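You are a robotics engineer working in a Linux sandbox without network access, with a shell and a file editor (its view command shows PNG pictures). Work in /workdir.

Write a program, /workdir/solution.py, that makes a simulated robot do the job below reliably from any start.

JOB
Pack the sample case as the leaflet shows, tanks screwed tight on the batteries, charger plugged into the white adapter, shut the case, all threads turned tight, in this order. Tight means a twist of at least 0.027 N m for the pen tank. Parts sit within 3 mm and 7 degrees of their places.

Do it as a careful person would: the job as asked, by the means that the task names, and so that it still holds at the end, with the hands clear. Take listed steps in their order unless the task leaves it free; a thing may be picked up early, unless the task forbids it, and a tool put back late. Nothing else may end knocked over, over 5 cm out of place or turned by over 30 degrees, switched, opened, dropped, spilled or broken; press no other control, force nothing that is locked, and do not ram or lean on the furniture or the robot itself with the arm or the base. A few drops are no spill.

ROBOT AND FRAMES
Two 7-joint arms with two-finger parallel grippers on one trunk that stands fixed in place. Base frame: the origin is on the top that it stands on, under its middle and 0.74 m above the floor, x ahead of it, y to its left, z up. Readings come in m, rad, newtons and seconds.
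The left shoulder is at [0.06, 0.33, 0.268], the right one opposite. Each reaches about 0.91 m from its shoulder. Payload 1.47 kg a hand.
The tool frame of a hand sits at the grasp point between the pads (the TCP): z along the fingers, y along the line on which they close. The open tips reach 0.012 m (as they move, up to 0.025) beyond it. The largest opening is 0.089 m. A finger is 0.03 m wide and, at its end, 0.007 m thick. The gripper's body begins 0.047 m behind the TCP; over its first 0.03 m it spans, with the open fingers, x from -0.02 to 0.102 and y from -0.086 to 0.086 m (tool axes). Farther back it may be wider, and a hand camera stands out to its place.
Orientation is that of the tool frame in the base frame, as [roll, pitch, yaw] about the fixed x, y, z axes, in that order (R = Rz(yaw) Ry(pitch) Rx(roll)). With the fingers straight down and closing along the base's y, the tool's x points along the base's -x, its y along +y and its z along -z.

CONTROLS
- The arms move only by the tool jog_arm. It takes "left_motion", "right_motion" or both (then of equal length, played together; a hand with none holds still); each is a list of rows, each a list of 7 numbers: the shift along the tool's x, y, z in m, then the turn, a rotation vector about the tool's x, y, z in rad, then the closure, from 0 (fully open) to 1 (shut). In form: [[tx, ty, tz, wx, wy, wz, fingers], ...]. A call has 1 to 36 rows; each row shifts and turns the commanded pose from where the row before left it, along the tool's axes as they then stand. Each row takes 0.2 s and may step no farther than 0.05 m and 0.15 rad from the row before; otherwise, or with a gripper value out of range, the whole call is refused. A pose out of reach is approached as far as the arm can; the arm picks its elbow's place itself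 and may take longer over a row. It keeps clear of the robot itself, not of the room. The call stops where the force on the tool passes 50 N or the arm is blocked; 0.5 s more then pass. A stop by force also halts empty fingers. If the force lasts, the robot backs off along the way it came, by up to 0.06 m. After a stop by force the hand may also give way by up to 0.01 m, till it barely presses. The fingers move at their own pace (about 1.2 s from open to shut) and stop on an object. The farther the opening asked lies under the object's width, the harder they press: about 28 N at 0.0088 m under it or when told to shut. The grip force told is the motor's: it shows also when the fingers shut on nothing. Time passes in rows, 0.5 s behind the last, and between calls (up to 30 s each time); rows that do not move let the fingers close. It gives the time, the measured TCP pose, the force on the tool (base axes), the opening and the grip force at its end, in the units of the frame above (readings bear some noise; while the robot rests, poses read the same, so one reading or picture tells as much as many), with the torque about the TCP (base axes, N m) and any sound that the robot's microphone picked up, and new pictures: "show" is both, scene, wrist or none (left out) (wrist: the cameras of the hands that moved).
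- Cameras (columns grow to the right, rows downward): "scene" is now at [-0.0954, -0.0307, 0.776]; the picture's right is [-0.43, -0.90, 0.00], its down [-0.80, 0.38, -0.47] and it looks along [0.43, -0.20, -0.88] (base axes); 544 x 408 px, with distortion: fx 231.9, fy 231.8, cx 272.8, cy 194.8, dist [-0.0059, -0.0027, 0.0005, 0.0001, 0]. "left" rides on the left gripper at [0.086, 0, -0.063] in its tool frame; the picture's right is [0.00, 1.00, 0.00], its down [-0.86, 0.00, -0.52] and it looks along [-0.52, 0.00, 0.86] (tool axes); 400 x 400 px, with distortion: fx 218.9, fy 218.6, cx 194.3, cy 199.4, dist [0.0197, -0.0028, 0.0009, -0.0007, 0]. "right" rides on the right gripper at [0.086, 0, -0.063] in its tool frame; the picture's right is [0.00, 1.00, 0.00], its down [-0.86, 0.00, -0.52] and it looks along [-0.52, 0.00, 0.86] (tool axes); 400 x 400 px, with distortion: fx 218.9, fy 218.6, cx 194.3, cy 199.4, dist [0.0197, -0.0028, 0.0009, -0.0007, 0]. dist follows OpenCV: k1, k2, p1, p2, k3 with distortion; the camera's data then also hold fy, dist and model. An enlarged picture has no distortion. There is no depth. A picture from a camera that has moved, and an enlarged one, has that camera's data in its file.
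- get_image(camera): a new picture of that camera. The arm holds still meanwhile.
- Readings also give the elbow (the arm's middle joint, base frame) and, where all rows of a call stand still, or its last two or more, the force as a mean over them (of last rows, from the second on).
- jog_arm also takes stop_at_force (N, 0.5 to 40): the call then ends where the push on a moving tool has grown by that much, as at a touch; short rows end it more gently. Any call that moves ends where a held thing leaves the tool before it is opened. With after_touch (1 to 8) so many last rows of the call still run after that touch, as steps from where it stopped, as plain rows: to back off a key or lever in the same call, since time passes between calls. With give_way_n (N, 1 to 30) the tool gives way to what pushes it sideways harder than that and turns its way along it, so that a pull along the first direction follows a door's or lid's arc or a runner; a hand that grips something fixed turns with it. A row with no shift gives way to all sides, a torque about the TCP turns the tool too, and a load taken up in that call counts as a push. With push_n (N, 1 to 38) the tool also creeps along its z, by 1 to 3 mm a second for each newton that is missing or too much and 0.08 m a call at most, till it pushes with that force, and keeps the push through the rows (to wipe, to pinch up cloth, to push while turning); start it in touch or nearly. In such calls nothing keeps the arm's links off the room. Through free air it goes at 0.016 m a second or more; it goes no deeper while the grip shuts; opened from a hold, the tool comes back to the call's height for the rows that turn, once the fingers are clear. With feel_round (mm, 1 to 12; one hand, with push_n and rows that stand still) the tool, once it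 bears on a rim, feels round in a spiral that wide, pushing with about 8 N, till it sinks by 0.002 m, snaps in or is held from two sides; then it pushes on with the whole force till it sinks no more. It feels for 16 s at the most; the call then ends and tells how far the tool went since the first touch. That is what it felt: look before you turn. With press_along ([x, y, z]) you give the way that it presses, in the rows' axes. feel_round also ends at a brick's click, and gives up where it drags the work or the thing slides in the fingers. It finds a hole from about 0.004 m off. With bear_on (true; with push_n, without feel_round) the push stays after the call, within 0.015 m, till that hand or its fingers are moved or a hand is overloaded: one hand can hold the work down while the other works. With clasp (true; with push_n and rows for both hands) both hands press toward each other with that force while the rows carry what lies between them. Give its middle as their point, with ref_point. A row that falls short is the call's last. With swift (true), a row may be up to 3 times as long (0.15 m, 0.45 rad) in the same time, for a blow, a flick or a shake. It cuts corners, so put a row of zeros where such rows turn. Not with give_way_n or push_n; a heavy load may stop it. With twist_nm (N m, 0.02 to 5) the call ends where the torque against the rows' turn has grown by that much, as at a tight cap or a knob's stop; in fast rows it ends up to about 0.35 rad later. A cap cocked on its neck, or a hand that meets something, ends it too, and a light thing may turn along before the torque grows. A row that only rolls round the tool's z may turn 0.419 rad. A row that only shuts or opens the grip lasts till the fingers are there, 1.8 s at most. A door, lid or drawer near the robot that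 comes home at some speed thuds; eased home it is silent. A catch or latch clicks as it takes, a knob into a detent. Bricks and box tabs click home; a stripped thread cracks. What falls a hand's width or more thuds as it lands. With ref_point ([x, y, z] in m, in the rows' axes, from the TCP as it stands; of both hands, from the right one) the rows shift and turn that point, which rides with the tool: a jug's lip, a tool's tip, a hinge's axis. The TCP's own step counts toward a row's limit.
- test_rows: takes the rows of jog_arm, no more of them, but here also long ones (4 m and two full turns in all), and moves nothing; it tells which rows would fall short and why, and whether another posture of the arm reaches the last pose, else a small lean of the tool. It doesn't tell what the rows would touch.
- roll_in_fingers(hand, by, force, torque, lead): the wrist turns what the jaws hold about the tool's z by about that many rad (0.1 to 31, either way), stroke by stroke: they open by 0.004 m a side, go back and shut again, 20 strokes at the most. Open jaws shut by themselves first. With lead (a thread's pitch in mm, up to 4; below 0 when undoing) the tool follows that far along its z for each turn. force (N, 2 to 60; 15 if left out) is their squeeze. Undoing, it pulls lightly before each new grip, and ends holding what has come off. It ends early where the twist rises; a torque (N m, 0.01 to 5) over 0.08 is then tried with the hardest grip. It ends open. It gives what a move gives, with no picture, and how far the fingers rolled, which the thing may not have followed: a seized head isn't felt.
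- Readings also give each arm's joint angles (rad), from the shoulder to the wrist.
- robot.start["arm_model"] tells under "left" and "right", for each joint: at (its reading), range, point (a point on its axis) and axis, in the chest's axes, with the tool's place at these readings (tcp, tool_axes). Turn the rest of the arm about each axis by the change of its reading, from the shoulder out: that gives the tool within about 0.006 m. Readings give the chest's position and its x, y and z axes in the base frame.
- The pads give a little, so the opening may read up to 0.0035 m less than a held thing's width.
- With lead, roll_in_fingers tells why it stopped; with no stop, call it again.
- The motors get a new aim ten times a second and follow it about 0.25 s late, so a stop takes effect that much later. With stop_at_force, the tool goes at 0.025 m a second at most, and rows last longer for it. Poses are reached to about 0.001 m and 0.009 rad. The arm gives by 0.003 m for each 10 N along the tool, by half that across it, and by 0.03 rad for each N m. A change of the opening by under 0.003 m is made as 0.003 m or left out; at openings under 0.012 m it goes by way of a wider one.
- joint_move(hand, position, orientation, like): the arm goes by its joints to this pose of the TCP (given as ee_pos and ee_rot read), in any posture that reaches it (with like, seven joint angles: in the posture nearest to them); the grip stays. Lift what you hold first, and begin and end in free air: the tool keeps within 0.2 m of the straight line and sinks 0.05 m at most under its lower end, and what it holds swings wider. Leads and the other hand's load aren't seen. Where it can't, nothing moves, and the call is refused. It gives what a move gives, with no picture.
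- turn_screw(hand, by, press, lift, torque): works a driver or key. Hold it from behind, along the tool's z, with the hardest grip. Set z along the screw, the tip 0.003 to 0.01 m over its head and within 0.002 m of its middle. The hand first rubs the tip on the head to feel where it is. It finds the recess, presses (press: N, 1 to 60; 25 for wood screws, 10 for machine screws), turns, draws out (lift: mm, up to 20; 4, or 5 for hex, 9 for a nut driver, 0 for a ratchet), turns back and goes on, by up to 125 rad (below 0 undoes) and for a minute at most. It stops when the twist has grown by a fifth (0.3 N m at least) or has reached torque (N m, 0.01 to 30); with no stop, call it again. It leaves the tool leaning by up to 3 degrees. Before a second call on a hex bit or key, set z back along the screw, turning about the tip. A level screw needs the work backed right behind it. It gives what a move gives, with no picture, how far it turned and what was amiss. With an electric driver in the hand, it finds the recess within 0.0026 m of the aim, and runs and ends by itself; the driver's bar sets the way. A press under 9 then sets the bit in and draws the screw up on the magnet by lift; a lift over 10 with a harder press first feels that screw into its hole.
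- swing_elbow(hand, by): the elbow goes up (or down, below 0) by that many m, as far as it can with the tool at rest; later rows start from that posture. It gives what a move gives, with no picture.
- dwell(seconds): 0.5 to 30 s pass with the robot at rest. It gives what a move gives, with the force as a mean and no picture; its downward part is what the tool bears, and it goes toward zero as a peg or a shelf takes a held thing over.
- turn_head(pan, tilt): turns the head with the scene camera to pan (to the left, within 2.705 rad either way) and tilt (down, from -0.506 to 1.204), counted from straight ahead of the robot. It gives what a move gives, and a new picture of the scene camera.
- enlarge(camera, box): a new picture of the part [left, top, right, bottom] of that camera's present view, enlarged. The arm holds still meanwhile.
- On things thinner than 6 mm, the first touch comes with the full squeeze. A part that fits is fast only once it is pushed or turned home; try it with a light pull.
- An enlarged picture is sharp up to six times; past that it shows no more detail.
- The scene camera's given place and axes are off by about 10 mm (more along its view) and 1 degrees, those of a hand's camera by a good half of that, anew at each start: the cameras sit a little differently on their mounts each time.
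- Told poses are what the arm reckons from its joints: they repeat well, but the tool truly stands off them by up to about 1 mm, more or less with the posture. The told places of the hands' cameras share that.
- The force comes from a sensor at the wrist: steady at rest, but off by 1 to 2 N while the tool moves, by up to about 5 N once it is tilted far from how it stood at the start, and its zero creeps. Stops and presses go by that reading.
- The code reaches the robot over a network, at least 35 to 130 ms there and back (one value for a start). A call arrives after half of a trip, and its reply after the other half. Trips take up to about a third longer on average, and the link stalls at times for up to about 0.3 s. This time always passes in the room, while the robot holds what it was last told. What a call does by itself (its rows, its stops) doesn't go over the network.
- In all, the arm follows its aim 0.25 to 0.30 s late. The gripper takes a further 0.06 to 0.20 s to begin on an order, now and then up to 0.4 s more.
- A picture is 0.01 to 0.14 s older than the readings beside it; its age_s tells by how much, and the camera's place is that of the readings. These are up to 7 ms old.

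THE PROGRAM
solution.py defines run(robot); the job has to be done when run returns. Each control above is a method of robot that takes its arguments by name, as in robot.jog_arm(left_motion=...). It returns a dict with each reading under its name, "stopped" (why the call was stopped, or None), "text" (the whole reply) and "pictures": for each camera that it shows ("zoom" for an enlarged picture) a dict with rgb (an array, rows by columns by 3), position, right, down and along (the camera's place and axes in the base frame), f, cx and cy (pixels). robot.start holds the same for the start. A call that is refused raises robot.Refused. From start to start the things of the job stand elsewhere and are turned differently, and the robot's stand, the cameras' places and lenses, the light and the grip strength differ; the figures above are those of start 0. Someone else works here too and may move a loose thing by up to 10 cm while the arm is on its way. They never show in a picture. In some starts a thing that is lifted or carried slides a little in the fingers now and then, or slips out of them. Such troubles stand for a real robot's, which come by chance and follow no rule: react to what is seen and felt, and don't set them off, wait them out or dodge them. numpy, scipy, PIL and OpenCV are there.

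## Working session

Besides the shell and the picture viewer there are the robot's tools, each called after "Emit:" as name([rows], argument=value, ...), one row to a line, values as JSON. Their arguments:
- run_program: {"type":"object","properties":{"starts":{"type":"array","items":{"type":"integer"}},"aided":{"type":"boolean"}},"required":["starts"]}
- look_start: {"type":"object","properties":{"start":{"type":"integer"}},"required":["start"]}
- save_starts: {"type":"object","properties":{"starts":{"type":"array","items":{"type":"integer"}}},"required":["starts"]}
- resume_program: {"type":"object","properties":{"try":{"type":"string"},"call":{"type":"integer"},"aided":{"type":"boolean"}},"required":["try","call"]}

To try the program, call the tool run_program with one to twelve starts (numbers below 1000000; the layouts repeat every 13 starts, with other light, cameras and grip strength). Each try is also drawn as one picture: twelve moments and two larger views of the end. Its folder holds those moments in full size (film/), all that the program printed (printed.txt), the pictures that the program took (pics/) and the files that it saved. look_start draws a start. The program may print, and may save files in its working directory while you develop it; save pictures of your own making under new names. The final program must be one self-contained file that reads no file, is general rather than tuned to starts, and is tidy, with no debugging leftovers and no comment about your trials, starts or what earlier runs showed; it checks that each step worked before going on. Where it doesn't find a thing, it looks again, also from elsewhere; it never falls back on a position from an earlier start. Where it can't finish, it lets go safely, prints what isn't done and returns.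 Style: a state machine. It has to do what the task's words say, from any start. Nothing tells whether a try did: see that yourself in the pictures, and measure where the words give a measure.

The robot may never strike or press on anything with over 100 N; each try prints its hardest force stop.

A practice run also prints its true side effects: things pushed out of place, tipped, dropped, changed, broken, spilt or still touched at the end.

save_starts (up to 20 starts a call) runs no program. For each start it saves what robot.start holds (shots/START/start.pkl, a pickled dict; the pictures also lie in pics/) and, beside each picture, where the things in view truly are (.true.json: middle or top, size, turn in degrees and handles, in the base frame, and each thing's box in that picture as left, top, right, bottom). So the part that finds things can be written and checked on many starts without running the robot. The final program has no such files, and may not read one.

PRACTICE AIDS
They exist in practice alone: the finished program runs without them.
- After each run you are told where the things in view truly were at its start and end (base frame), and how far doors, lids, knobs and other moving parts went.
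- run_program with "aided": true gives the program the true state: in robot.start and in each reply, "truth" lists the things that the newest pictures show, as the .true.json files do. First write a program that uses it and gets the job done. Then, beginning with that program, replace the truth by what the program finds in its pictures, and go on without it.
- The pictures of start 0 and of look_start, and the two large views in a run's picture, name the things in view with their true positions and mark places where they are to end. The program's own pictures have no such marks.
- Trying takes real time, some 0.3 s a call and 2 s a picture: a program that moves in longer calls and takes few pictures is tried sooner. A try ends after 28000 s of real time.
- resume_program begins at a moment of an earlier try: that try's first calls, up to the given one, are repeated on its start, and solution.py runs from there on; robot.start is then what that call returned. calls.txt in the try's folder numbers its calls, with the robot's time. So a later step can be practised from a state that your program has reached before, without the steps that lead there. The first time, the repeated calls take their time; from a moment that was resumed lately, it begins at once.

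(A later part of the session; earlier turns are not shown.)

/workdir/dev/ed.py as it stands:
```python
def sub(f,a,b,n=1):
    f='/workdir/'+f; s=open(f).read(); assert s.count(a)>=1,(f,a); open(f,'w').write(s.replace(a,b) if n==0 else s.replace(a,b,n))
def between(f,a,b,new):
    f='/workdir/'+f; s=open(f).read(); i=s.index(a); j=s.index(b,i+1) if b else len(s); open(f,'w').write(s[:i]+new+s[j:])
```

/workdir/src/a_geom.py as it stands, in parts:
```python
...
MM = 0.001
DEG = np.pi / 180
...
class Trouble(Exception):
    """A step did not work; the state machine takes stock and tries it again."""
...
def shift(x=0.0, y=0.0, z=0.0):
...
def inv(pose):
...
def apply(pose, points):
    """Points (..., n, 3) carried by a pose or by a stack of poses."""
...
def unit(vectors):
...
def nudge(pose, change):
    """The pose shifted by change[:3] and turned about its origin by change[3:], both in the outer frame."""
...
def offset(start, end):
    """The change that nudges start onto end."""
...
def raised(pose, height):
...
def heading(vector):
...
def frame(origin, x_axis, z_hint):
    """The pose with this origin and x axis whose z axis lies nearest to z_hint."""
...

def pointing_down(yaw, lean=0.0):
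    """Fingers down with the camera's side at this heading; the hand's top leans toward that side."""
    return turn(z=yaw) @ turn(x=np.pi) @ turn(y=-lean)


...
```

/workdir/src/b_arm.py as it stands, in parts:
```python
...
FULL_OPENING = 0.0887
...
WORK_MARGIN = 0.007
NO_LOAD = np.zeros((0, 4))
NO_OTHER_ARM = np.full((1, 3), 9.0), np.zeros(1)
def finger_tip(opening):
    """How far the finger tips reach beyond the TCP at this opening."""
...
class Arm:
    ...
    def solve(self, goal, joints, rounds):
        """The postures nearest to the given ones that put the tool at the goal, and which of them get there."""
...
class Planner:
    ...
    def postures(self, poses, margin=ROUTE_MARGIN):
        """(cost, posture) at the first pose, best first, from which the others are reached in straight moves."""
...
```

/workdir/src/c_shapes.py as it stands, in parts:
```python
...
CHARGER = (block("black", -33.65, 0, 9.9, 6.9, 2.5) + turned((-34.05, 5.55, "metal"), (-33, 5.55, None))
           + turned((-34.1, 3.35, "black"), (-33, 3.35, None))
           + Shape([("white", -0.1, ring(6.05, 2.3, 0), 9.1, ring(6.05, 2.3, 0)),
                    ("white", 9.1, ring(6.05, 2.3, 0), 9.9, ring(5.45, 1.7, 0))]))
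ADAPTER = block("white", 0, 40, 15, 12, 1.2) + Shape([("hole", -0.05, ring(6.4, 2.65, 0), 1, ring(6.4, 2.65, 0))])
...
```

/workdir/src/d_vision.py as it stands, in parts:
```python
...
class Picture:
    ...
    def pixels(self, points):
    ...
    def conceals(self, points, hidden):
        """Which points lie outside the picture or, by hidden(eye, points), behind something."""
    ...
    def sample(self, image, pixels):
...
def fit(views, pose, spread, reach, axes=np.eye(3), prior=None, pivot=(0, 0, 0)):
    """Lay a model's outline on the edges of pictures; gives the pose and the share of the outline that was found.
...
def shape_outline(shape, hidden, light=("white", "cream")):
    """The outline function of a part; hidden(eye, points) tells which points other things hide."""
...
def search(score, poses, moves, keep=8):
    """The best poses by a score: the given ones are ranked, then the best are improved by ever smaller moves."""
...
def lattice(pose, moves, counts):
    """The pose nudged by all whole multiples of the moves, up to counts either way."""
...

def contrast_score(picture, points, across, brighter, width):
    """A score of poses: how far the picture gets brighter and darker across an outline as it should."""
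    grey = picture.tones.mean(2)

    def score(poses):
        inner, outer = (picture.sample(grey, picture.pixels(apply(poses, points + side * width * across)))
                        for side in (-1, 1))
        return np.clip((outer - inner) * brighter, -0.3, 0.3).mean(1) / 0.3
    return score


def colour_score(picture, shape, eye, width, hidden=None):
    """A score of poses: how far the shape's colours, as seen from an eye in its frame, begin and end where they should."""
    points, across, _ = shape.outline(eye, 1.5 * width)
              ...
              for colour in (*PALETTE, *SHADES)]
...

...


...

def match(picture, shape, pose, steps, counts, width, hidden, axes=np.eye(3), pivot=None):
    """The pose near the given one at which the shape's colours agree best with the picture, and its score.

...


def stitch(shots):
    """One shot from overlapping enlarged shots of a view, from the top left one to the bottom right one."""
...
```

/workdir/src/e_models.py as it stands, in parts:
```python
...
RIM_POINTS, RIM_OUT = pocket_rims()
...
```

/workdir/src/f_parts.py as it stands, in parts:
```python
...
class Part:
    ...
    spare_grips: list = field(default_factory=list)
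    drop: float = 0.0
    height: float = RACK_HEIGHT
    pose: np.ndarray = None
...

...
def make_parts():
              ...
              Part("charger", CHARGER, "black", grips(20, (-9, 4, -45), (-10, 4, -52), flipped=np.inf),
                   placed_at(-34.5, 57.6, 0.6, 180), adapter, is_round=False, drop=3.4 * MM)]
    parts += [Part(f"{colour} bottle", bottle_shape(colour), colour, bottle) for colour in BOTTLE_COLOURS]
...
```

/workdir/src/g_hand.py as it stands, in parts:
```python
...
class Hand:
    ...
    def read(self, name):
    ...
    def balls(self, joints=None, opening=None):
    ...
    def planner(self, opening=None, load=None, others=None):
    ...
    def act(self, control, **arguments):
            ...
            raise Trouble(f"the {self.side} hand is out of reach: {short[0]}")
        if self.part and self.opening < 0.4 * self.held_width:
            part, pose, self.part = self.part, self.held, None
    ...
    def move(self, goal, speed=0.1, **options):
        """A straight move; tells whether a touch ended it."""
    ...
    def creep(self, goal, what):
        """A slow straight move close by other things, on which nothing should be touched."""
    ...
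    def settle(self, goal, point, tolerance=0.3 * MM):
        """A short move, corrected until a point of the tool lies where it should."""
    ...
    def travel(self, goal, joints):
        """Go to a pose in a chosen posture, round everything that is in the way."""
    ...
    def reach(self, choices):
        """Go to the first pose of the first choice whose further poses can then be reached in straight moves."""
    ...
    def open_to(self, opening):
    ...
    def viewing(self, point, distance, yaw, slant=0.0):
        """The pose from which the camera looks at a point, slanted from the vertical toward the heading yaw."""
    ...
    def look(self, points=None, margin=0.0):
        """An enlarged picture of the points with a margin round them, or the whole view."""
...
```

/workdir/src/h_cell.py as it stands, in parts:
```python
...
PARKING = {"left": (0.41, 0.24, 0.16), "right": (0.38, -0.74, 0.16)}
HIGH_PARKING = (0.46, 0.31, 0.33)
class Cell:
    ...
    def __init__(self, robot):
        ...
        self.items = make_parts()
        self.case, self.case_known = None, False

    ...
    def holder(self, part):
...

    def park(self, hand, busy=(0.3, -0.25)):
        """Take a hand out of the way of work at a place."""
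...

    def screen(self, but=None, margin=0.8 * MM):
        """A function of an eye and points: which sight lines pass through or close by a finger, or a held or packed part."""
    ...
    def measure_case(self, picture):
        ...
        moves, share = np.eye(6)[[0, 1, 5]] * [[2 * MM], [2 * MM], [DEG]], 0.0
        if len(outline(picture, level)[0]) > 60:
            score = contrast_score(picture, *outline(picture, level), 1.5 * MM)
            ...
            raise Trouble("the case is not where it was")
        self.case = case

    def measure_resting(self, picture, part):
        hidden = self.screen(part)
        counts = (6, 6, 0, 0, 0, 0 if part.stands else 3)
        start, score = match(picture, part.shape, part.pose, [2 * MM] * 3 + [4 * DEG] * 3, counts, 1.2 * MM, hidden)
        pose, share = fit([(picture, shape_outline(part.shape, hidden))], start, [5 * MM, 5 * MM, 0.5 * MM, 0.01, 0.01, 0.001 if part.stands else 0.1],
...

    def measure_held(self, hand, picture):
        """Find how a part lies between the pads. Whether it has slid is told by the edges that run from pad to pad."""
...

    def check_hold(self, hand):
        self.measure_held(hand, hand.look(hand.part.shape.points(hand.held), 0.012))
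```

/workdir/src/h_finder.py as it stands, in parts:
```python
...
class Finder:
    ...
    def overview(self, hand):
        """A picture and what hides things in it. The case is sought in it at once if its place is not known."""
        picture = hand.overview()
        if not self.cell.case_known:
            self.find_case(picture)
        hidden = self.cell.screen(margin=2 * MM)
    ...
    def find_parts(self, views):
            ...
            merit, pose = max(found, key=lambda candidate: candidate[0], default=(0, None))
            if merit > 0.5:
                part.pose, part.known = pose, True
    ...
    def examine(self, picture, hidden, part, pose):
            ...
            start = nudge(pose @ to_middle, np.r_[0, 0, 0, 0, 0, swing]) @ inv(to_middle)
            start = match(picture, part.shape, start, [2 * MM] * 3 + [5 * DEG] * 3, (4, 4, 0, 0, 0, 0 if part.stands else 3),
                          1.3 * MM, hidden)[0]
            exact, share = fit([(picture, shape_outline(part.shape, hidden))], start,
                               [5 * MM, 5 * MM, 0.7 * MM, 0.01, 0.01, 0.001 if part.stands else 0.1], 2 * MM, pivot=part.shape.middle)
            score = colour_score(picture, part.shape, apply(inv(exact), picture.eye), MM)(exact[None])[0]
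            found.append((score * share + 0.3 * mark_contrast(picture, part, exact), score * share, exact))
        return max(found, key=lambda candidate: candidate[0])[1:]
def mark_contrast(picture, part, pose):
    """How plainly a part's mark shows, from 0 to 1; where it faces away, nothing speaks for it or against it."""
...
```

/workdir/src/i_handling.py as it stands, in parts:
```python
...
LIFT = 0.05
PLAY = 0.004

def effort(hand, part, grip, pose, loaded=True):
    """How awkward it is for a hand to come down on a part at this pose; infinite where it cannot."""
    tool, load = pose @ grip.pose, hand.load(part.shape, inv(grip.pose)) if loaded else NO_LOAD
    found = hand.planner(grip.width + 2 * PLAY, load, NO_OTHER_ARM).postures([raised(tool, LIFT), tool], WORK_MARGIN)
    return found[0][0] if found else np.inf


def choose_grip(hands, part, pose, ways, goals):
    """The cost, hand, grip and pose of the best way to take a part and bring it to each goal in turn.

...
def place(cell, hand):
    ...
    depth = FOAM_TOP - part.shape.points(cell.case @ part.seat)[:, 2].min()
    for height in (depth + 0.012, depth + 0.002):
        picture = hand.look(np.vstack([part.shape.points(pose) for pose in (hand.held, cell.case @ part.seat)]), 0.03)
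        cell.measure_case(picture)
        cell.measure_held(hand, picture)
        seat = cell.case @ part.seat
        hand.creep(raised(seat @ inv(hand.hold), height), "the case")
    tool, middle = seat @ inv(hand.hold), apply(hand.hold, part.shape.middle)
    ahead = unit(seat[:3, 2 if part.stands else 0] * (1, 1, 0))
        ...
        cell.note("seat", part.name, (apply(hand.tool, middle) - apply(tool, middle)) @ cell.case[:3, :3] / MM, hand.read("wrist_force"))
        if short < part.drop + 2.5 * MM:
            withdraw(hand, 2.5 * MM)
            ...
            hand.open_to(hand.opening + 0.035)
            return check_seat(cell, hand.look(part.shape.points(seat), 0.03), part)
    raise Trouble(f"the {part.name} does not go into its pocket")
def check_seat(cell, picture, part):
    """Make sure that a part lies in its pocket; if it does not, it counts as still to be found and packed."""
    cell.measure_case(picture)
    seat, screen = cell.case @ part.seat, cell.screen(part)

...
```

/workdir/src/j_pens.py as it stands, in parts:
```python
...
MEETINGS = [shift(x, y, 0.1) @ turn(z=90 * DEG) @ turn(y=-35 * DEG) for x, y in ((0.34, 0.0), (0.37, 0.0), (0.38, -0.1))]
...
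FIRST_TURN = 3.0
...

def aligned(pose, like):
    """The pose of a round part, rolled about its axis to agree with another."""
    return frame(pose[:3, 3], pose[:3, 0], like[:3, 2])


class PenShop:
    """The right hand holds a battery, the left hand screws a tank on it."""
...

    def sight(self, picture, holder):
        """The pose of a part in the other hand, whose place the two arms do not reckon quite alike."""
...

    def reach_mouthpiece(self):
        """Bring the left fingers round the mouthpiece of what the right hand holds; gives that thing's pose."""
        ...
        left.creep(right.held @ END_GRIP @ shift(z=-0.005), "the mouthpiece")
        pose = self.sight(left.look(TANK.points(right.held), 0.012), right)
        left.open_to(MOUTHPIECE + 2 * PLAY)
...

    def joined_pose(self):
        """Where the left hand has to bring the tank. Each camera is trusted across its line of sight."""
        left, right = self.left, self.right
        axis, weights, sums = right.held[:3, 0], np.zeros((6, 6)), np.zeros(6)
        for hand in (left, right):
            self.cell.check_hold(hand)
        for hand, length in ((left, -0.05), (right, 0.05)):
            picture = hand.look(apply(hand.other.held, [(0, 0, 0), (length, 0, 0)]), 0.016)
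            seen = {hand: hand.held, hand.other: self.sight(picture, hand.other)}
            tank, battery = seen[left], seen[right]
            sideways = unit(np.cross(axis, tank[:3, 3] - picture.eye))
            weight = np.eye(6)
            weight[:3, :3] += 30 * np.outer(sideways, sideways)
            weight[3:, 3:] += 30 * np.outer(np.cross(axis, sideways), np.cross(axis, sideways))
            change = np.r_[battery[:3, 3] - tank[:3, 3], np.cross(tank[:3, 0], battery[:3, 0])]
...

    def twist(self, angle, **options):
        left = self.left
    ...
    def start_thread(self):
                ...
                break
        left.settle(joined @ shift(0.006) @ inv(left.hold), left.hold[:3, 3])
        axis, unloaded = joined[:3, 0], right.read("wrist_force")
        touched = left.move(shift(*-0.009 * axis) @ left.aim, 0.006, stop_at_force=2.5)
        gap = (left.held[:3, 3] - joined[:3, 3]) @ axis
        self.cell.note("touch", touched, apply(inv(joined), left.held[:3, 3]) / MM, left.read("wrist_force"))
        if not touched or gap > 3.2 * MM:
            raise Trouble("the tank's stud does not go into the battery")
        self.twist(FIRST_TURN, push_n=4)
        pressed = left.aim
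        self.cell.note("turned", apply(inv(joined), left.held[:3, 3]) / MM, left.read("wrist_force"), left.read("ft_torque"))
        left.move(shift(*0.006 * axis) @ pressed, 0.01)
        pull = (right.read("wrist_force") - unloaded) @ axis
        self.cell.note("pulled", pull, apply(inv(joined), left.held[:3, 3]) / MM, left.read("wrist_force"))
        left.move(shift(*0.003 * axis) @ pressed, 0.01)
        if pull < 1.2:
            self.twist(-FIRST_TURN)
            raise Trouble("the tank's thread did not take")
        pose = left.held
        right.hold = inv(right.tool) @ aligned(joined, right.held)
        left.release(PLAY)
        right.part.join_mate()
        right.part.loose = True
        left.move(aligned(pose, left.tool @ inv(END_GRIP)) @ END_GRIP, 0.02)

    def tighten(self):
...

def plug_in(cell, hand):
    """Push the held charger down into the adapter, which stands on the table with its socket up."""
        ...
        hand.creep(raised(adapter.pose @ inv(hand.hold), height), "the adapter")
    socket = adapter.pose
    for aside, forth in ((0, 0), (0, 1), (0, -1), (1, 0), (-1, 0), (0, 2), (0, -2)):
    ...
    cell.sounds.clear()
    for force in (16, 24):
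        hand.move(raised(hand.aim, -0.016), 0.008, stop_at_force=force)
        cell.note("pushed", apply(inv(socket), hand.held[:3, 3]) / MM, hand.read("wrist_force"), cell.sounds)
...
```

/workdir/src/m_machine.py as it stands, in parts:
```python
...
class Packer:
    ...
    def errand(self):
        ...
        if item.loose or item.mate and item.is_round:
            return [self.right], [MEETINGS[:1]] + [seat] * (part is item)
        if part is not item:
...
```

View /workdir/pics/m1.png

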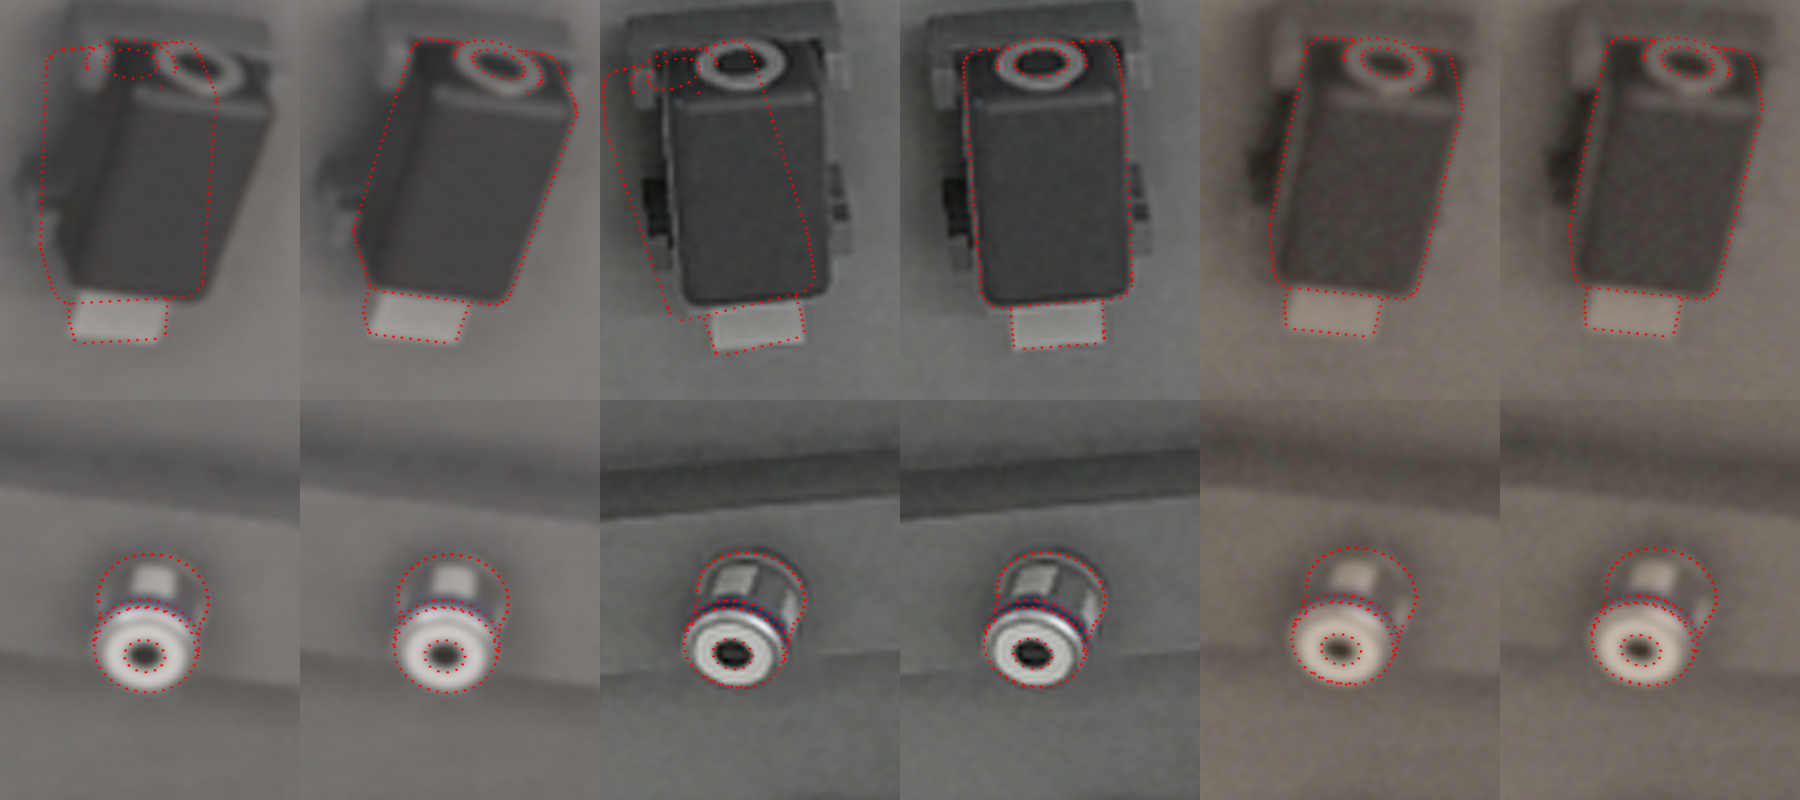

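```bash
cd /workdir && python3 - <<'E'
exec(open('/workdir/dev/ed.py').read())
# ---- vision: polarity-free contrast, shared lattice search
between('src/d_vision.py','def contrast_score','def colour_score','''def contrast_score(picture, points, across, brighter, width):
    """A score of poses: how far the picture gets brighter, darker or at least different across an outline as it should."""
    def score(poses):
        inner, outer = (picture.sample(picture.tones, picture.pixels(apply(poses, points + side * width * across)))
                        for side in (-1, 1))
        step = np.where(brighter == 0, np.abs(outer - inner).max(2), (outer - inner).mean(2) * brighter)
        return np.clip(step, -0.3, 0.3).mean(1) / 0.3
    return score


''')
between('src/d_vision.py','def match(','def stitch','''def search_near(score, pose, steps, counts, pivot, axes=np.eye(3)):
    """The best poses, and their scores, up to counts steps away: three shifts along the axes, three turns about the pivot."""
    to_pivot, searched = shift(*pivot), np.nonzero(counts)[0]
    moves = (np.kron(np.eye(2), axes.T) * np.array(steps)[:, None])[searched]
    poses, values = search(lambda poses: score(poses @ inv(to_pivot)),
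                           lattice(pose @ to_pivot, moves, np.array(counts)[searched]), moves, 3)
    return poses @ inv(to_pivot), values


def match(picture, shape, pose, counts, hidden):
    """The pose near a resting one at which the shape's colours agree best with the picture, and its score."""
    score = colour_score(picture, shape, apply(inv(pose), picture.eye), 1.3 * MM,
                         lambda points: picture.conceals(apply(pose, points), hidden))
    poses, values = search_near(score, pose, [2 * MM] * 3 + [5 * DEG] * 3, counts, shape.middle)
    return poses[0], values[0]


def combine(sightings):
    """The nudge that sets a part on its mate, from (eye, part's pose, mate's pose) for each camera.

    A camera is trusted across its line of sight far more than along it.
    """
    weights, sums = np.zeros((6, 6)), np.zeros(6)
    for eye, part, mate in sightings:
        sideways = unit(np.cross(mate[:3, 0], part[:3, 3] - eye))
        weight = np.eye(6)
        weight[:3, :3] += 30 * np.outer(sideways, sideways)
        weight[3:, 3:] += 30 * np.outer(np.cross(mate[:3, 0], sideways), np.cross(mate[:3, 0], sideways))
        weights, sums = weights + weight, sums + weight @ offset(part, mate)
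    return np.linalg.solve(weights, sums)


''')
sub('src/h_finder.py','''            start = match(picture, part.shape, start, [2 * MM] * 3 + [5 * DEG] * 3, (4, 4, 0, 0, 0, 0 if part.stands else 3),
                          1.3 * MM, hidden)[0]
''','''            for shifts, turns in ((4, 7), (1, 2)):
                start = match(picture, part.shape, start, (shifts, shifts, 0, 0, 0, 0 if part.stands else turns), hidden)[0]
''')
sub('src/h_finder.py','found.append((score * share + 0.3 * mark_contrast(picture, part, exact), score * share, exact))','merit = score * np.sqrt(share)\n            found.append((merit + 0.3 * mark_contrast(picture, part, exact), merit, exact))')
sub('src/h_finder.py','if merit > 0.5:','if merit > 0.55:')
sub('src/h_cell.py','match(picture, part.shape, part.pose, [2 * MM] * 3 + [4 * DEG] * 3, counts, 1.2 * MM, hidden)','match(picture, part.shape, part.pose, counts, hidden)')
between('src/h_cell.py','    def measure_held','    def check_hold','''    def follow_slide(self, picture, holder, outline, spread):
        """The pose of a held part and the share of its outline found; it may have slid or turned between the pads."""
        views, held, axes = [(picture, outline)], holder.held, holder.tool[:3, :3]
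        pivot = apply(inv(holder.hold), (0, 0, finger_tip(holder.opening) - 0.008))
        pose, share = fit(views, held, spread, 1.5 * MM, axes, pivot=pivot)
        self.note("   still", share, offset(holder.hold @ shift(*pivot), inv(holder.tool) @ pose @ shift(*pivot)) * [1e3, 1e3, 1e3, 57, 57, 57])
        if share < 0.8 and len(outline(picture, held)[0]) >= 8:
            score = contrast_score(picture, *outline(picture, held), 0.7 * MM)
            found = search_near(score, held, [1.2 * MM] * 3 + [3 * DEG] * 3, (7, 0, 7, 0, 4, 0), pivot, axes)[0]
            for start in (held, *found[:2]):
                slid, slid_share = fit(views, start, np.maximum(spread, (2 * MM, 0, 3 * MM, 0, 0.04, 0)), 1.5 * MM, axes, held, pivot)
                self.note("   slid?", slid_share, offset(holder.hold @ shift(*pivot), inv(holder.tool) @ slid @ shift(*pivot)) * [1e3, 1e3, 1e3, 57, 57, 57])
                if slid_share > share + 0.12:
                    pose, share = slid, slid_share
        return pose, share

    def measure_held(self, hand, picture):
        """Find how a part lies in the camera's own hand. A slide shows in the edges that run from pad to pad."""
        outline = shape_outline(hand.part.shape, self.screen(hand.part), ("cream",))

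        def crosswise(picture, pose):
            points, across, brighter = outline(picture, pose)
            keep = np.abs(across @ hand.hold[1, :3]) < 0.75
            return points[keep], across[keep], brighter[keep]

        pose, share = self.follow_slide(picture, hand, crosswise, [MM, 0.1 * MM, 0.7 * MM, 0.001, 0.002, 0.001])
        pose, whole = fit([(picture, outline)], pose, [0.01 * MM, 0.3 * MM, 0.01 * MM, 0.005, 0.0002, 0.005], MM,
                          hand.tool[:3, :3], pivot=hand.part.shape.middle)
        self.note("held", hand.part.name, share, whole, offset(hand.hold @ shift(*hand.part.shape.middle), inv(hand.tool) @ pose @ shift(*hand.part.shape.middle)) * [1e3, 1e3, 1e3, 57, 57, 57])
        if max(share, whole) < 0.45:
            raise Trouble(f"the {hand.part.name} is not made out in the {hand.side} hand")
        hand.hold = inv(hand.tool) @ pose

    def sight(self, picture, holder):
        """The pose of a part in the other hand, whose place the two arms do not reckon quite alike."""
        outline = shape_outline(holder.part.shape, self.screen(holder.part), ())
        pose, share = self.follow_slide(picture, holder, outline, [MM] * 3 + [0.01, 0.02, 0.01])
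        self.note("sight", holder.part.name, share, offset(holder.held, pose) * [1e3, 1e3, 1e3, 57, 57, 57])
        if share < 0.45:
            raise Trouble(f"the {holder.part.name} is not made out from the other hand")
        return aligned(pose, holder.held) if holder.part.is_round else pose

''')
between('src/h_cell.py','    def park(','    def screen','''    def parking(self, hand, busy=(0.3, -0.25)):
        """The pose and posture in which a hand waits while the other one works at a place."""
        place = PARKING[hand.side]
        if hand.side == "left" and np.linalg.norm(np.subtract(place[:2], busy[:2])) < 0.22:
            place = HIGH_PARKING
        if place not in self.parkings:
            pose = shift(*place) @ pointing_down(0)
            self.parkings[place] = pose, hand.planner(FULL_OPENING, NO_LOAD, NO_OTHER_ARM).postures([pose], 0)[0][1]
        return self.parkings[place]

    def park(self, hand, *busy):
        pose, joints = self.parking(hand, *busy)
        if np.linalg.norm(offset(hand.tool, pose)) > 0.03:
            hand.travel(pose, joints)

''')
sub('src/h_cell.py','self.case, self.case_known = None, False','self.case, self.case_known, self.parkings = None, False, {}')
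sub('src/h_cell.py','''        self.case = case

''','''        self.case = case

    def check_case(self, hand):
        self.measure_case(hand.look(apply(self.case, RIM_POINTS)))

''')
sub('src/h_cell.py','if len(outline(picture, level)[0]) > 60:','if len(outline(picture, level)[0]) > 40:')
sub('src/a_geom.py','def pointing_down','''def aligned(pose, like):
    """The pose of a round part, rolled about its axis to agree with another."""
    return frame(pose[:3, 3], pose[:3, 0], like[:3, 2])


def pointing_down''')
between('src/j_pens.py','def aligned','class PenShop','')
between('src/j_pens.py','    def sight(','    def reach_mouthpiece','')
sub('src/j_pens.py','pose = self.sight(left.look','pose = self.cell.sight(left.look')
between('src/j_pens.py','    def joined_pose','    def twist','''    def joined_pose(self):
        """Where the left hand has to bring the tank; each camera sees the other hand's part from the side."""
        cell, left, right = self.cell, self.left, self.right
        for hand in (left, right):
            cell.check_hold(hand)
        battery_view = left.look(apply(right.held, [(0, 0, 0), (-0.05, 0, 0)]), 0.016)
        tank_view = right.look(apply(left.held, [(0, 0, 0), (0.05, 0, 0)]), 0.016)
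        battery, tank = cell.sight(battery_view, right), cell.sight(tank_view, left)
        misfit = combine([(battery_view.eye, left.held, aligned(battery, left.held)),
                          (tank_view.eye, tank, aligned(right.held, tank))])
        self.cell.note("misfit", misfit[:3] @ right.held[:3, :3] / MM, misfit[3:] @ right.held[:3, :3] / DEG)
        return nudge(left.held, misfit)

''')
between('src/j_pens.py','        left.settle(joined @ shift(0.006)','        pose = left.held\n','''        axis, unloaded = joined[:3, 0], right.read("wrist_force")
        for aside in np.array([(0, 0), (1, 0), (-1, 0), (0, 1), (0, -1)]) * 1.3 * MM:
            left.settle(joined @ shift(0.006, *aside) @ inv(left.hold), left.hold[:3, 3])
            touched = left.move(shift(*-0.009 * axis) @ left.aim, 0.006, stop_at_force=2.5)
            self.cell.note("touch", touched, apply(inv(joined), left.held[:3, 3]) / MM, left.read("wrist_force"))
            if touched and (left.held[:3, 3] - joined[:3, 3]) @ axis < 2.8 * MM:
                break
        else:
            raise Trouble("the tank's stud does not go into the battery")
        self.twist(FIRST_TURN, push_n=4)
        pressed = left.aim
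        self.cell.note("turned", apply(inv(joined), left.held[:3, 3]) / MM, left.read("wrist_force"), left.read("ft_torque"))
        for back in (0.0055, 0.007, 0.0085):
            left.move(shift(*back * axis) @ pressed, 0.01)
            holds = (right.read("wrist_force") - unloaded) @ axis > 1.4
            self.cell.note("pulled", (right.read("wrist_force") - unloaded) @ axis, apply(inv(joined), left.held[:3, 3]) / MM, left.read("wrist_force"))
            if holds:
                break
        left.move(shift(*(back - 0.0025) * axis) @ pressed, 0.01)
        if not holds:
            self.twist(-FIRST_TURN)
            raise Trouble("the tank's thread did not take")
''')
between('src/j_pens.py','def plug_in','    socket = adapter.pose','''def sight_plug(cell, hand):
    """Find how the held charger stands to the socket. Its own camera cannot tell its tilt, so the other one looks too."""
    adapter, other = hand.part.mate, hand.other
    both = np.vstack([CHARGER.points(hand.held), ADAPTER.points(adapter.pose)])
    side_view = other.look(both, 0.012)
    cell.measure_resting(side_view, adapter)
    from_side = side_view.eye, cell.sight(side_view, hand), adapter.pose
    own_view = hand.look(both, 0.012)
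    cell.measure_held(hand, own_view)
    cell.measure_resting(own_view, adapter)
    misfit = combine([from_side, (own_view.eye, hand.held, adapter.pose)])
    cell.note("plug misfit", misfit[:3] @ adapter.pose[:3, :3] / MM, misfit[3:] @ adapter.pose[:3, :3] / DEG)
    hand.hold = inv(hand.tool) @ nudge(adapter.pose, -misfit)


def plug_in(cell, hand):
    """Push the held charger down into the adapter, which stands on the table with its socket up."""
    charger, adapter, other = hand.part, hand.part.mate, hand.other
    cell.park(other, adapter.centre)
    tool, height = adapter.pose @ inv(hand.hold), 0.013
    hand.reach([[raised(tool, 0.035), tool]])
    cell.measure_resting(hand.look(ADAPTER.points(adapter.pose), 0.018), adapter)
    hand.creep(raised(adapter.pose @ inv(hand.hold), 0.025), "the adapter")
    across = heading(adapter.pose[:3, 1] * np.sign(adapter.pose[1, 1]) * other.arm.mirror * -1)
    other.open_to(FULL_OPENING)
    other.reach([other.viewing(adapter.pose[:3, 3], distance, across + swing * DEG, slant * DEG)]
                for swing in (0, 20, -20, 35, -35) for distance, slant in ((0.26, 55), (0.32, 55), (0.32, 40)))
    sight_plug(cell, hand)
''')
sub('src/j_pens.py','''    for force in (16, 24):
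        hand.move(raised(hand.aim, -0.016), 0.008, stop_at_force=force)''','''    for force in (18, 26):
        hand.move(raised(hand.aim, -0.018), 0.008, stop_at_force=force)''')
# ---- handling
between('src/i_handling.py','def effort','def choose_grip','''def effort(hand, part, grip, pose, loaded=True):
    """How awkward it is for a hand to come down on a part at this pose; infinite where it cannot."""
    tool, load = pose @ grip.pose, hand.load(part.shape, inv(grip.pose)) if loaded else NO_LOAD
    parked = hand.other.balls(hand.cell.parking(hand.other, pose[:3, 3])[1])
    found = hand.planner(grip.width + 2 * PLAY, load, parked).postures([raised(tool, LIFT), tool], WORK_MARGIN)
    return found[0][0] if found else np.inf


''')
between('src/i_handling.py','    for height in (depth + 0.012','    tool, middle = seat','''    cell.check_case(hand)
    seat = cell.case @ part.seat
    for height in (depth + 0.012, depth + 0.003):
        cell.check_hold(hand)
        hand.creep(raised(seat @ inv(hand.hold), height), "the case")
''')
sub('src/i_handling.py','if short < part.drop + 2.5 * MM:','if short < 0.55 * depth:')
sub('src/i_handling.py','''            return check_seat(cell, hand.look(part.shape.points(seat), 0.03), part)''','''            return check_seat(cell, hand.look(part.shape.points(seat), 0.012), part)''')
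sub('src/i_handling.py','''    cell.measure_case(picture)
    seat, screen''','''    seat, screen''')
sub('src/m_machine.py','''        picture = hand.overview()
''','''        picture = hand.overview()
        cell.measure_case(picture)
''')
sub('src/f_parts.py',', drop=3.4 * MM',''); sub('src/f_parts.py','    drop: float = 0.0\n','')
sub('src/m_machine.py','[MEETINGS[:1]]','[MEETINGS[:1]]')
sub('src/g_hand.py','if self.part and self.opening < 0.4 * self.held_width:','if self.part and (self.opening < 0.4 * self.held_width or "left the tool" in (reply["stopped"] or "")):')
E
python3 dev/t18.py 025_start3 025_start5 > /tmp/a.txt & python3 dev/t18.py 025_start7 025_start9; wait; cat /tmp/a.txt; (python3 dev/t12.py 0 1 2 3 4 5 6 > /tmp/a.txt & python3 dev/t12.py 7 8 9 10 11 12 > /tmp/b.txt; wait; cat /tmp/a.txt /tmp/b.txt)
```

```text
025_start7 whiba 0.89/0.43 purba 0.86/0.49 carad 0.75/0.18 chach 0.73/0.35 redbo 0.84/0.44 yelbo 0.92/0.54 grebo 0.81/0.46 brobo 0.80/0.43 tinti 0.82/0.00 coi1 0.79,0.79,0.79/0.28 tan1 0.91,0.84/0.42 whiad 0.96/0.32 25s
025_start9 whiba 0.85/0.30 purba 0.72/0.43 carad 0.71/0.17 chach 0.64/0.34 redbo 0.80/0.43 yelbo 0.92/0.50 grebo 0.75/0.46 brobo 0.80/0.43 tinti 0.80/0.00 coi1 0.68,0.65,0.64/0.28 tan1 0.80,0.75/0.39 whiad 0.89/0.24 25s
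025_start3 whiba 0.83/0.55 purba 0.77/0.35 carad 0.70/0.30 chach 0.74/0.35 redbo 0.84/0.57 yelbo 0.90/0.53 grebo 0.80/0.53 brobo 0.84/0.45 tinti 0.82/0.00 coi1 0.83,0.82,0.73/0.22 tan1 0.81,0.80/0.40 whiad 0.91/0.46 24s
025_start5 whiba 0.84/0.55 purba 0.76/0.30 carad 0.78/0.32 chach 0.69/0.43 redbo 0.82/0.43 yelbo 0.90/0.51 grebo 0.79/0.47 brobo 0.84/0.45 tinti 0.82/0.00 coi1 0.68,0.67,0.71/0.21 tan1 0.77,0.75/0.27 whiad 0.92/0.47 25s
0  tan:r0/1.3 whi:r0/2.4 tan:r0/1.4 pur:r0/3.0 car:r0/3.1 whi:---- cha:l1/3.2 red:r0/2.8 yel:r0/2.7 gre:r0/3.1 bro:r0/2.8 tin:l0/1.9r0 coi:l1/0.7r0 coi:l1/0.9r0 coi:r0/1.5r0 2s
1  tan:r0/1.7 whi:r0/2.7 tan:r0/1.7 pur:r0/2.9 car:---- whi:l0/2.9 cha:l1/3.1 red:r0/2.5 yel:r0/2.4 gre:r0/3.0 bro:r0/2.5 tin:l0/2.1r0 coi:r0/1.6r0 coi:r1/1.7r0 coi:r1/1.7r0 2s
2  tan:r1/2.0 whi:r2/4.1 tan:r1/3.0 pur:r2/4.2 car:---- whi:l1/3.4 cha:r1/4.9 red:r0/2.8 yel:r0/2.9 gre:r0/2.9 bro:r0/3.2 tin:l0/2.2r0 coi:l1/1.4r0 coi:r0/1.5r0 coi:r0/1.5r0 3s
3  tan:r0/1.7 whi:r2/2.8 tan:r0/1.7 pur:r2/3.0 car:r0/3.1 whi:l1/3.3 cha:l1/3.1 red:r0/2.8 yel:r0/2.9 gre:r0/2.7 bro:r0/2.7 tin:l0/1.9r0 coi:l1/0.7r0 coi:l1/1.0r0 coi:r0/1.5r0 2s
4  tan:r0/1.4 whi:r0/2.3 tan:r0/1.5 pur:r0/2.6 car:---- whi:l0/2.9 cha:l1/3.1 red:r0/2.9 yel:r0/2.9 gre:r0/3.1 bro:r0/2.8 tin:l0/2.1r0 coi:l1/1.1r0 coi:r0/1.6r0 coi:r0/1.7r0 2s
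5  tan:r0/1.7 whi:r0/2.7 tan:r0/1.9 pur:r0/2.9 car:r0/2.5 whi:l0/2.8 cha:l1/3.1 red:r0/2.7 yel:r0/2.5 gre:r0/2.6 bro:r0/2.6 tin:l0/2.0r0 coi:l1/0.8r0 coi:l1/1.1r0 coi:r1/1.7r0 2s
6  tan:r0/1.7 whi:r0/2.6 tan:r0/1.7 pur:r0/2.6 car:r0/3.8 whi:l0/2.8 cha:l1/3.1 red:r0/2.5 yel:r0/2.4 gre:r0/3.5 bro:r0/2.5 tin:l0/2.1r0 coi:l1/1.0r0 coi:r1/1.6r0 coi:r1/1.7r0 2s
7  tan:r0/1.7 whi:r0/2.6 tan:r0/1.7 pur:r0/2.9 car:---- whi:l0/2.9 cha:l1/3.1 red:r0/2.9 yel:r0/2.7 gre:r0/2.9 bro:r0/2.5 tin:l0/2.2r0 coi:r0/1.5r0 coi:r0/1.5r0 coi:r0/1.5r0 2s
8  tan:r0/1.7 whi:r0/2.7 tan:r0/1.7 pur:r0/2.9 car:l0/1.7 whi:l0/2.8 cha:l1/3.0 red:r0/2.7 yel:r0/2.4 gre:r0/2.6 bro:r0/2.5 tin:l0/2.0r0 coi:l1/0.7r0 coi:l1/0.7r0 coi:l1/0.9r0 2s
9  tan:r0/2.0 whi:r0/3.0 tan:r0/1.9 pur:r0/3.0 car:---- whi:l0/2.9 cha:l0/3.2 red:r0/2.6 yel:r0/2.6 gre:r0/2.8 bro:r0/2.4 tin:l0/2.2r0 coi:r0/1.5r0 coi:r1/1.5r0 coi:r1/1.4r0 2s
10  tan:r1/2.1 whi:r0/3.1 tan:r1/2.6 pur:r0/3.2 car:r0/2.7 whi:l1/3.2 cha:l1/3.5 red:r0/2.6 yel:r0/2.6 gre:r0/2.9 bro:r0/2.6 tin:l0/2.0r0 coi:l1/0.9r0 coi:l0/1.4r0 coi:r0/1.4r0 2s
11  tan:r0/1.7 whi:r0/2.8 tan:r0/1.7 pur:r0/3.1 car:---- whi:l0/2.9 cha:l1/3.1 red:r0/2.7 yel:r0/2.4 gre:r0/2.6 bro:r0/2.3 tin:l0/2.0r0 coi:l0/1.3r0 coi:r0/1.6r0 coi:r1/1.7r0 2s
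12  tan:r0/1.7 whi:r0/2.8 tan:r0/1.7 pur:r0/3.2 car:---- whi:l0/2.9 cha:l1/3.1 red:r0/3.0 yel:r0/2.5 gre:r1/4.2 bro:r0/2.6 tin:l0/2.1r0 coi:l1/1.1r0 coi:r0/1.5r0 coi:r1/1.5r0 2s
```

```bash
cd /workdir && wc -l src/*.py && cat dev/mk.sh dev/ed.py dev/probe.py
```

```text
  108 src/a_geom.py
  208 src/b_arm.py
  142 src/c_shapes.py
  252 src/d_vision.py
   68 src/e_models.py
   90 src/f_parts.py
  203 src/g_hand.py
  151 src/h_cell.py
  152 src/h_finder.py
  112 src/i_handling.py
  225 src/j_pens.py
  192 src/m_machine.py
 1903 total
#!/bin/sh
cd /workdir; cat src/*.py "$@" > solution.py; python3 -m py_compile solution.py
def sub(f,a,b,n=1):
    f='/workdir/'+f; s=open(f).read(); assert s.count(a)>=1,(f,a); open(f,'w').write(s.replace(a,b) if n==0 else s.replace(a,b,n))
def between(f,a,b,new):
    f='/workdir/'+f; s=open(f).read(); i=s.index(a); j=s.index(b,i+1) if b else len(s); open(f,'w').write(s[:i]+new+s[j:])
import pickle as _pk, sys as _sys, time as _tm
np.set_printoptions(precision=2,suppress=True,linewidth=170)
_log=dict(n=0,calls=0,t0=_tm.time(),truth=None,t=0,pend=None); _f=open('log.txt','w')
def _say(*a): print(*[round(float(x),2) if isinstance(x,(float,np.floating)) else x for x in a],file=_f,flush=True)
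Cell.note=lambda self,*a: _say('    v%d'%_log['n'],*a)
_call=Cell.call
def _flush(c):
    if _log['pend']:
        d=_log['pend']; _log['pend']=None; W=c.whereabouts()
        d.update(case=c.case,parts={p.name:(W.get(p),p.packed,p in c.items and p.mate is None) for p in c.parts}); _pk.dump(d,open('v%03d.pkl'%d['n'],'wb'))
def _c(self,control,**k):
    if control!='enlarge' or _log['pend']: _flush(self)
    r=_call(self,control,**k); _log['calls']+=1; _log['t']=r.get('t',_log['t']); _log['cell']=self
    if r.get('truth'): _log['truth']=r['truth']
    if r.get('stopped') and 'asked' not in r['stopped']: _say('    [%d] stop %s: %s'%(_log['calls'],control,r['stopped'][:250]))
    if 'heard' in r: _say('    [%d] heard %s'%(_log['calls'],r['heard']))
    return r
Cell.call=_c
_dev=Hand.develop
def _d(self,shot):
    p=_dev(self,shot)
    if self.grey is None and _sys._getframe(1).f_code.co_name=='overview': return p
    pass; c=self.cell; _flush(c); _log['n']+=1
    _log['pend']=dict(n=_log['n'],shot={**shot,"rgb":np.clip(shot["rgb"],0,255).astype(np.uint8)},pose=p.pose,grey=0.0 if self.grey is None else self.grey,side=self.side,tool=self.tool,opening=self.opening,truth=_log['truth'],by=_sys._getframe(2).f_code.co_name,
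      hands={s:(h.tool,h.opening,h.part and h.part.name,h.hold) for s,h in c.hands.items()},call=_log['calls'])
    return p
Hand.develop=_d
def _wrap(name):
    f=getattr(Packer,name)
    def g(self):
        _say('%s %s [call %d, t %.0f, real %.0f]'%(name.upper(),self.part.name if self.part else '',_log['calls'],_log['t'],_tm.time()-_log['t0']))
        try: return f(self)
        except Trouble as e: _say('  TROUBLE',e,'[call %d]'%_log['calls']); raise
        finally: _flush(self.cell)
    setattr(Packer,name,g)
for _s in State:
    if _s.name not in('PLAN','END'): _wrap(_s.name.lower())
_mh=Cell.measure_held
def _mh2(self,hand,picture):
    try: _mh(self,hand,picture)
    finally:
        if _log['truth']:
            c=apply(hand.held,hand.part.shape.middle); t=min(_log['truth'],key=lambda t:np.linalg.norm(c-t['centre']))
            _say('        true',t['name'][:12],(t['centre']-c)@hand.tool[:3,:3]*1e3,'tilt',t.get('tilt'),'vs',np.degrees(np.arccos(abs(hand.held[2,0]))))
Cell.measure_held=_mh2
_rec=Packer.recover
Packer.recover=lambda self: State.FINISH if sum(self.troubles.values())>=3 else _rec(self)
_fin=Packer.finish
def _finish(self):
    if _log['truth'] and self.cell.case is not None:
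        for t in _log['truth']:
            d=apply(inv(self.cell.case),t['centre'])*1000
            if abs(d[0])<90 and abs(d[1])<125: _say('   ',t['name'],d,t.get('yaw'),t.get('tilt'))
    return _fin(self)
Packer.finish=_finish
```

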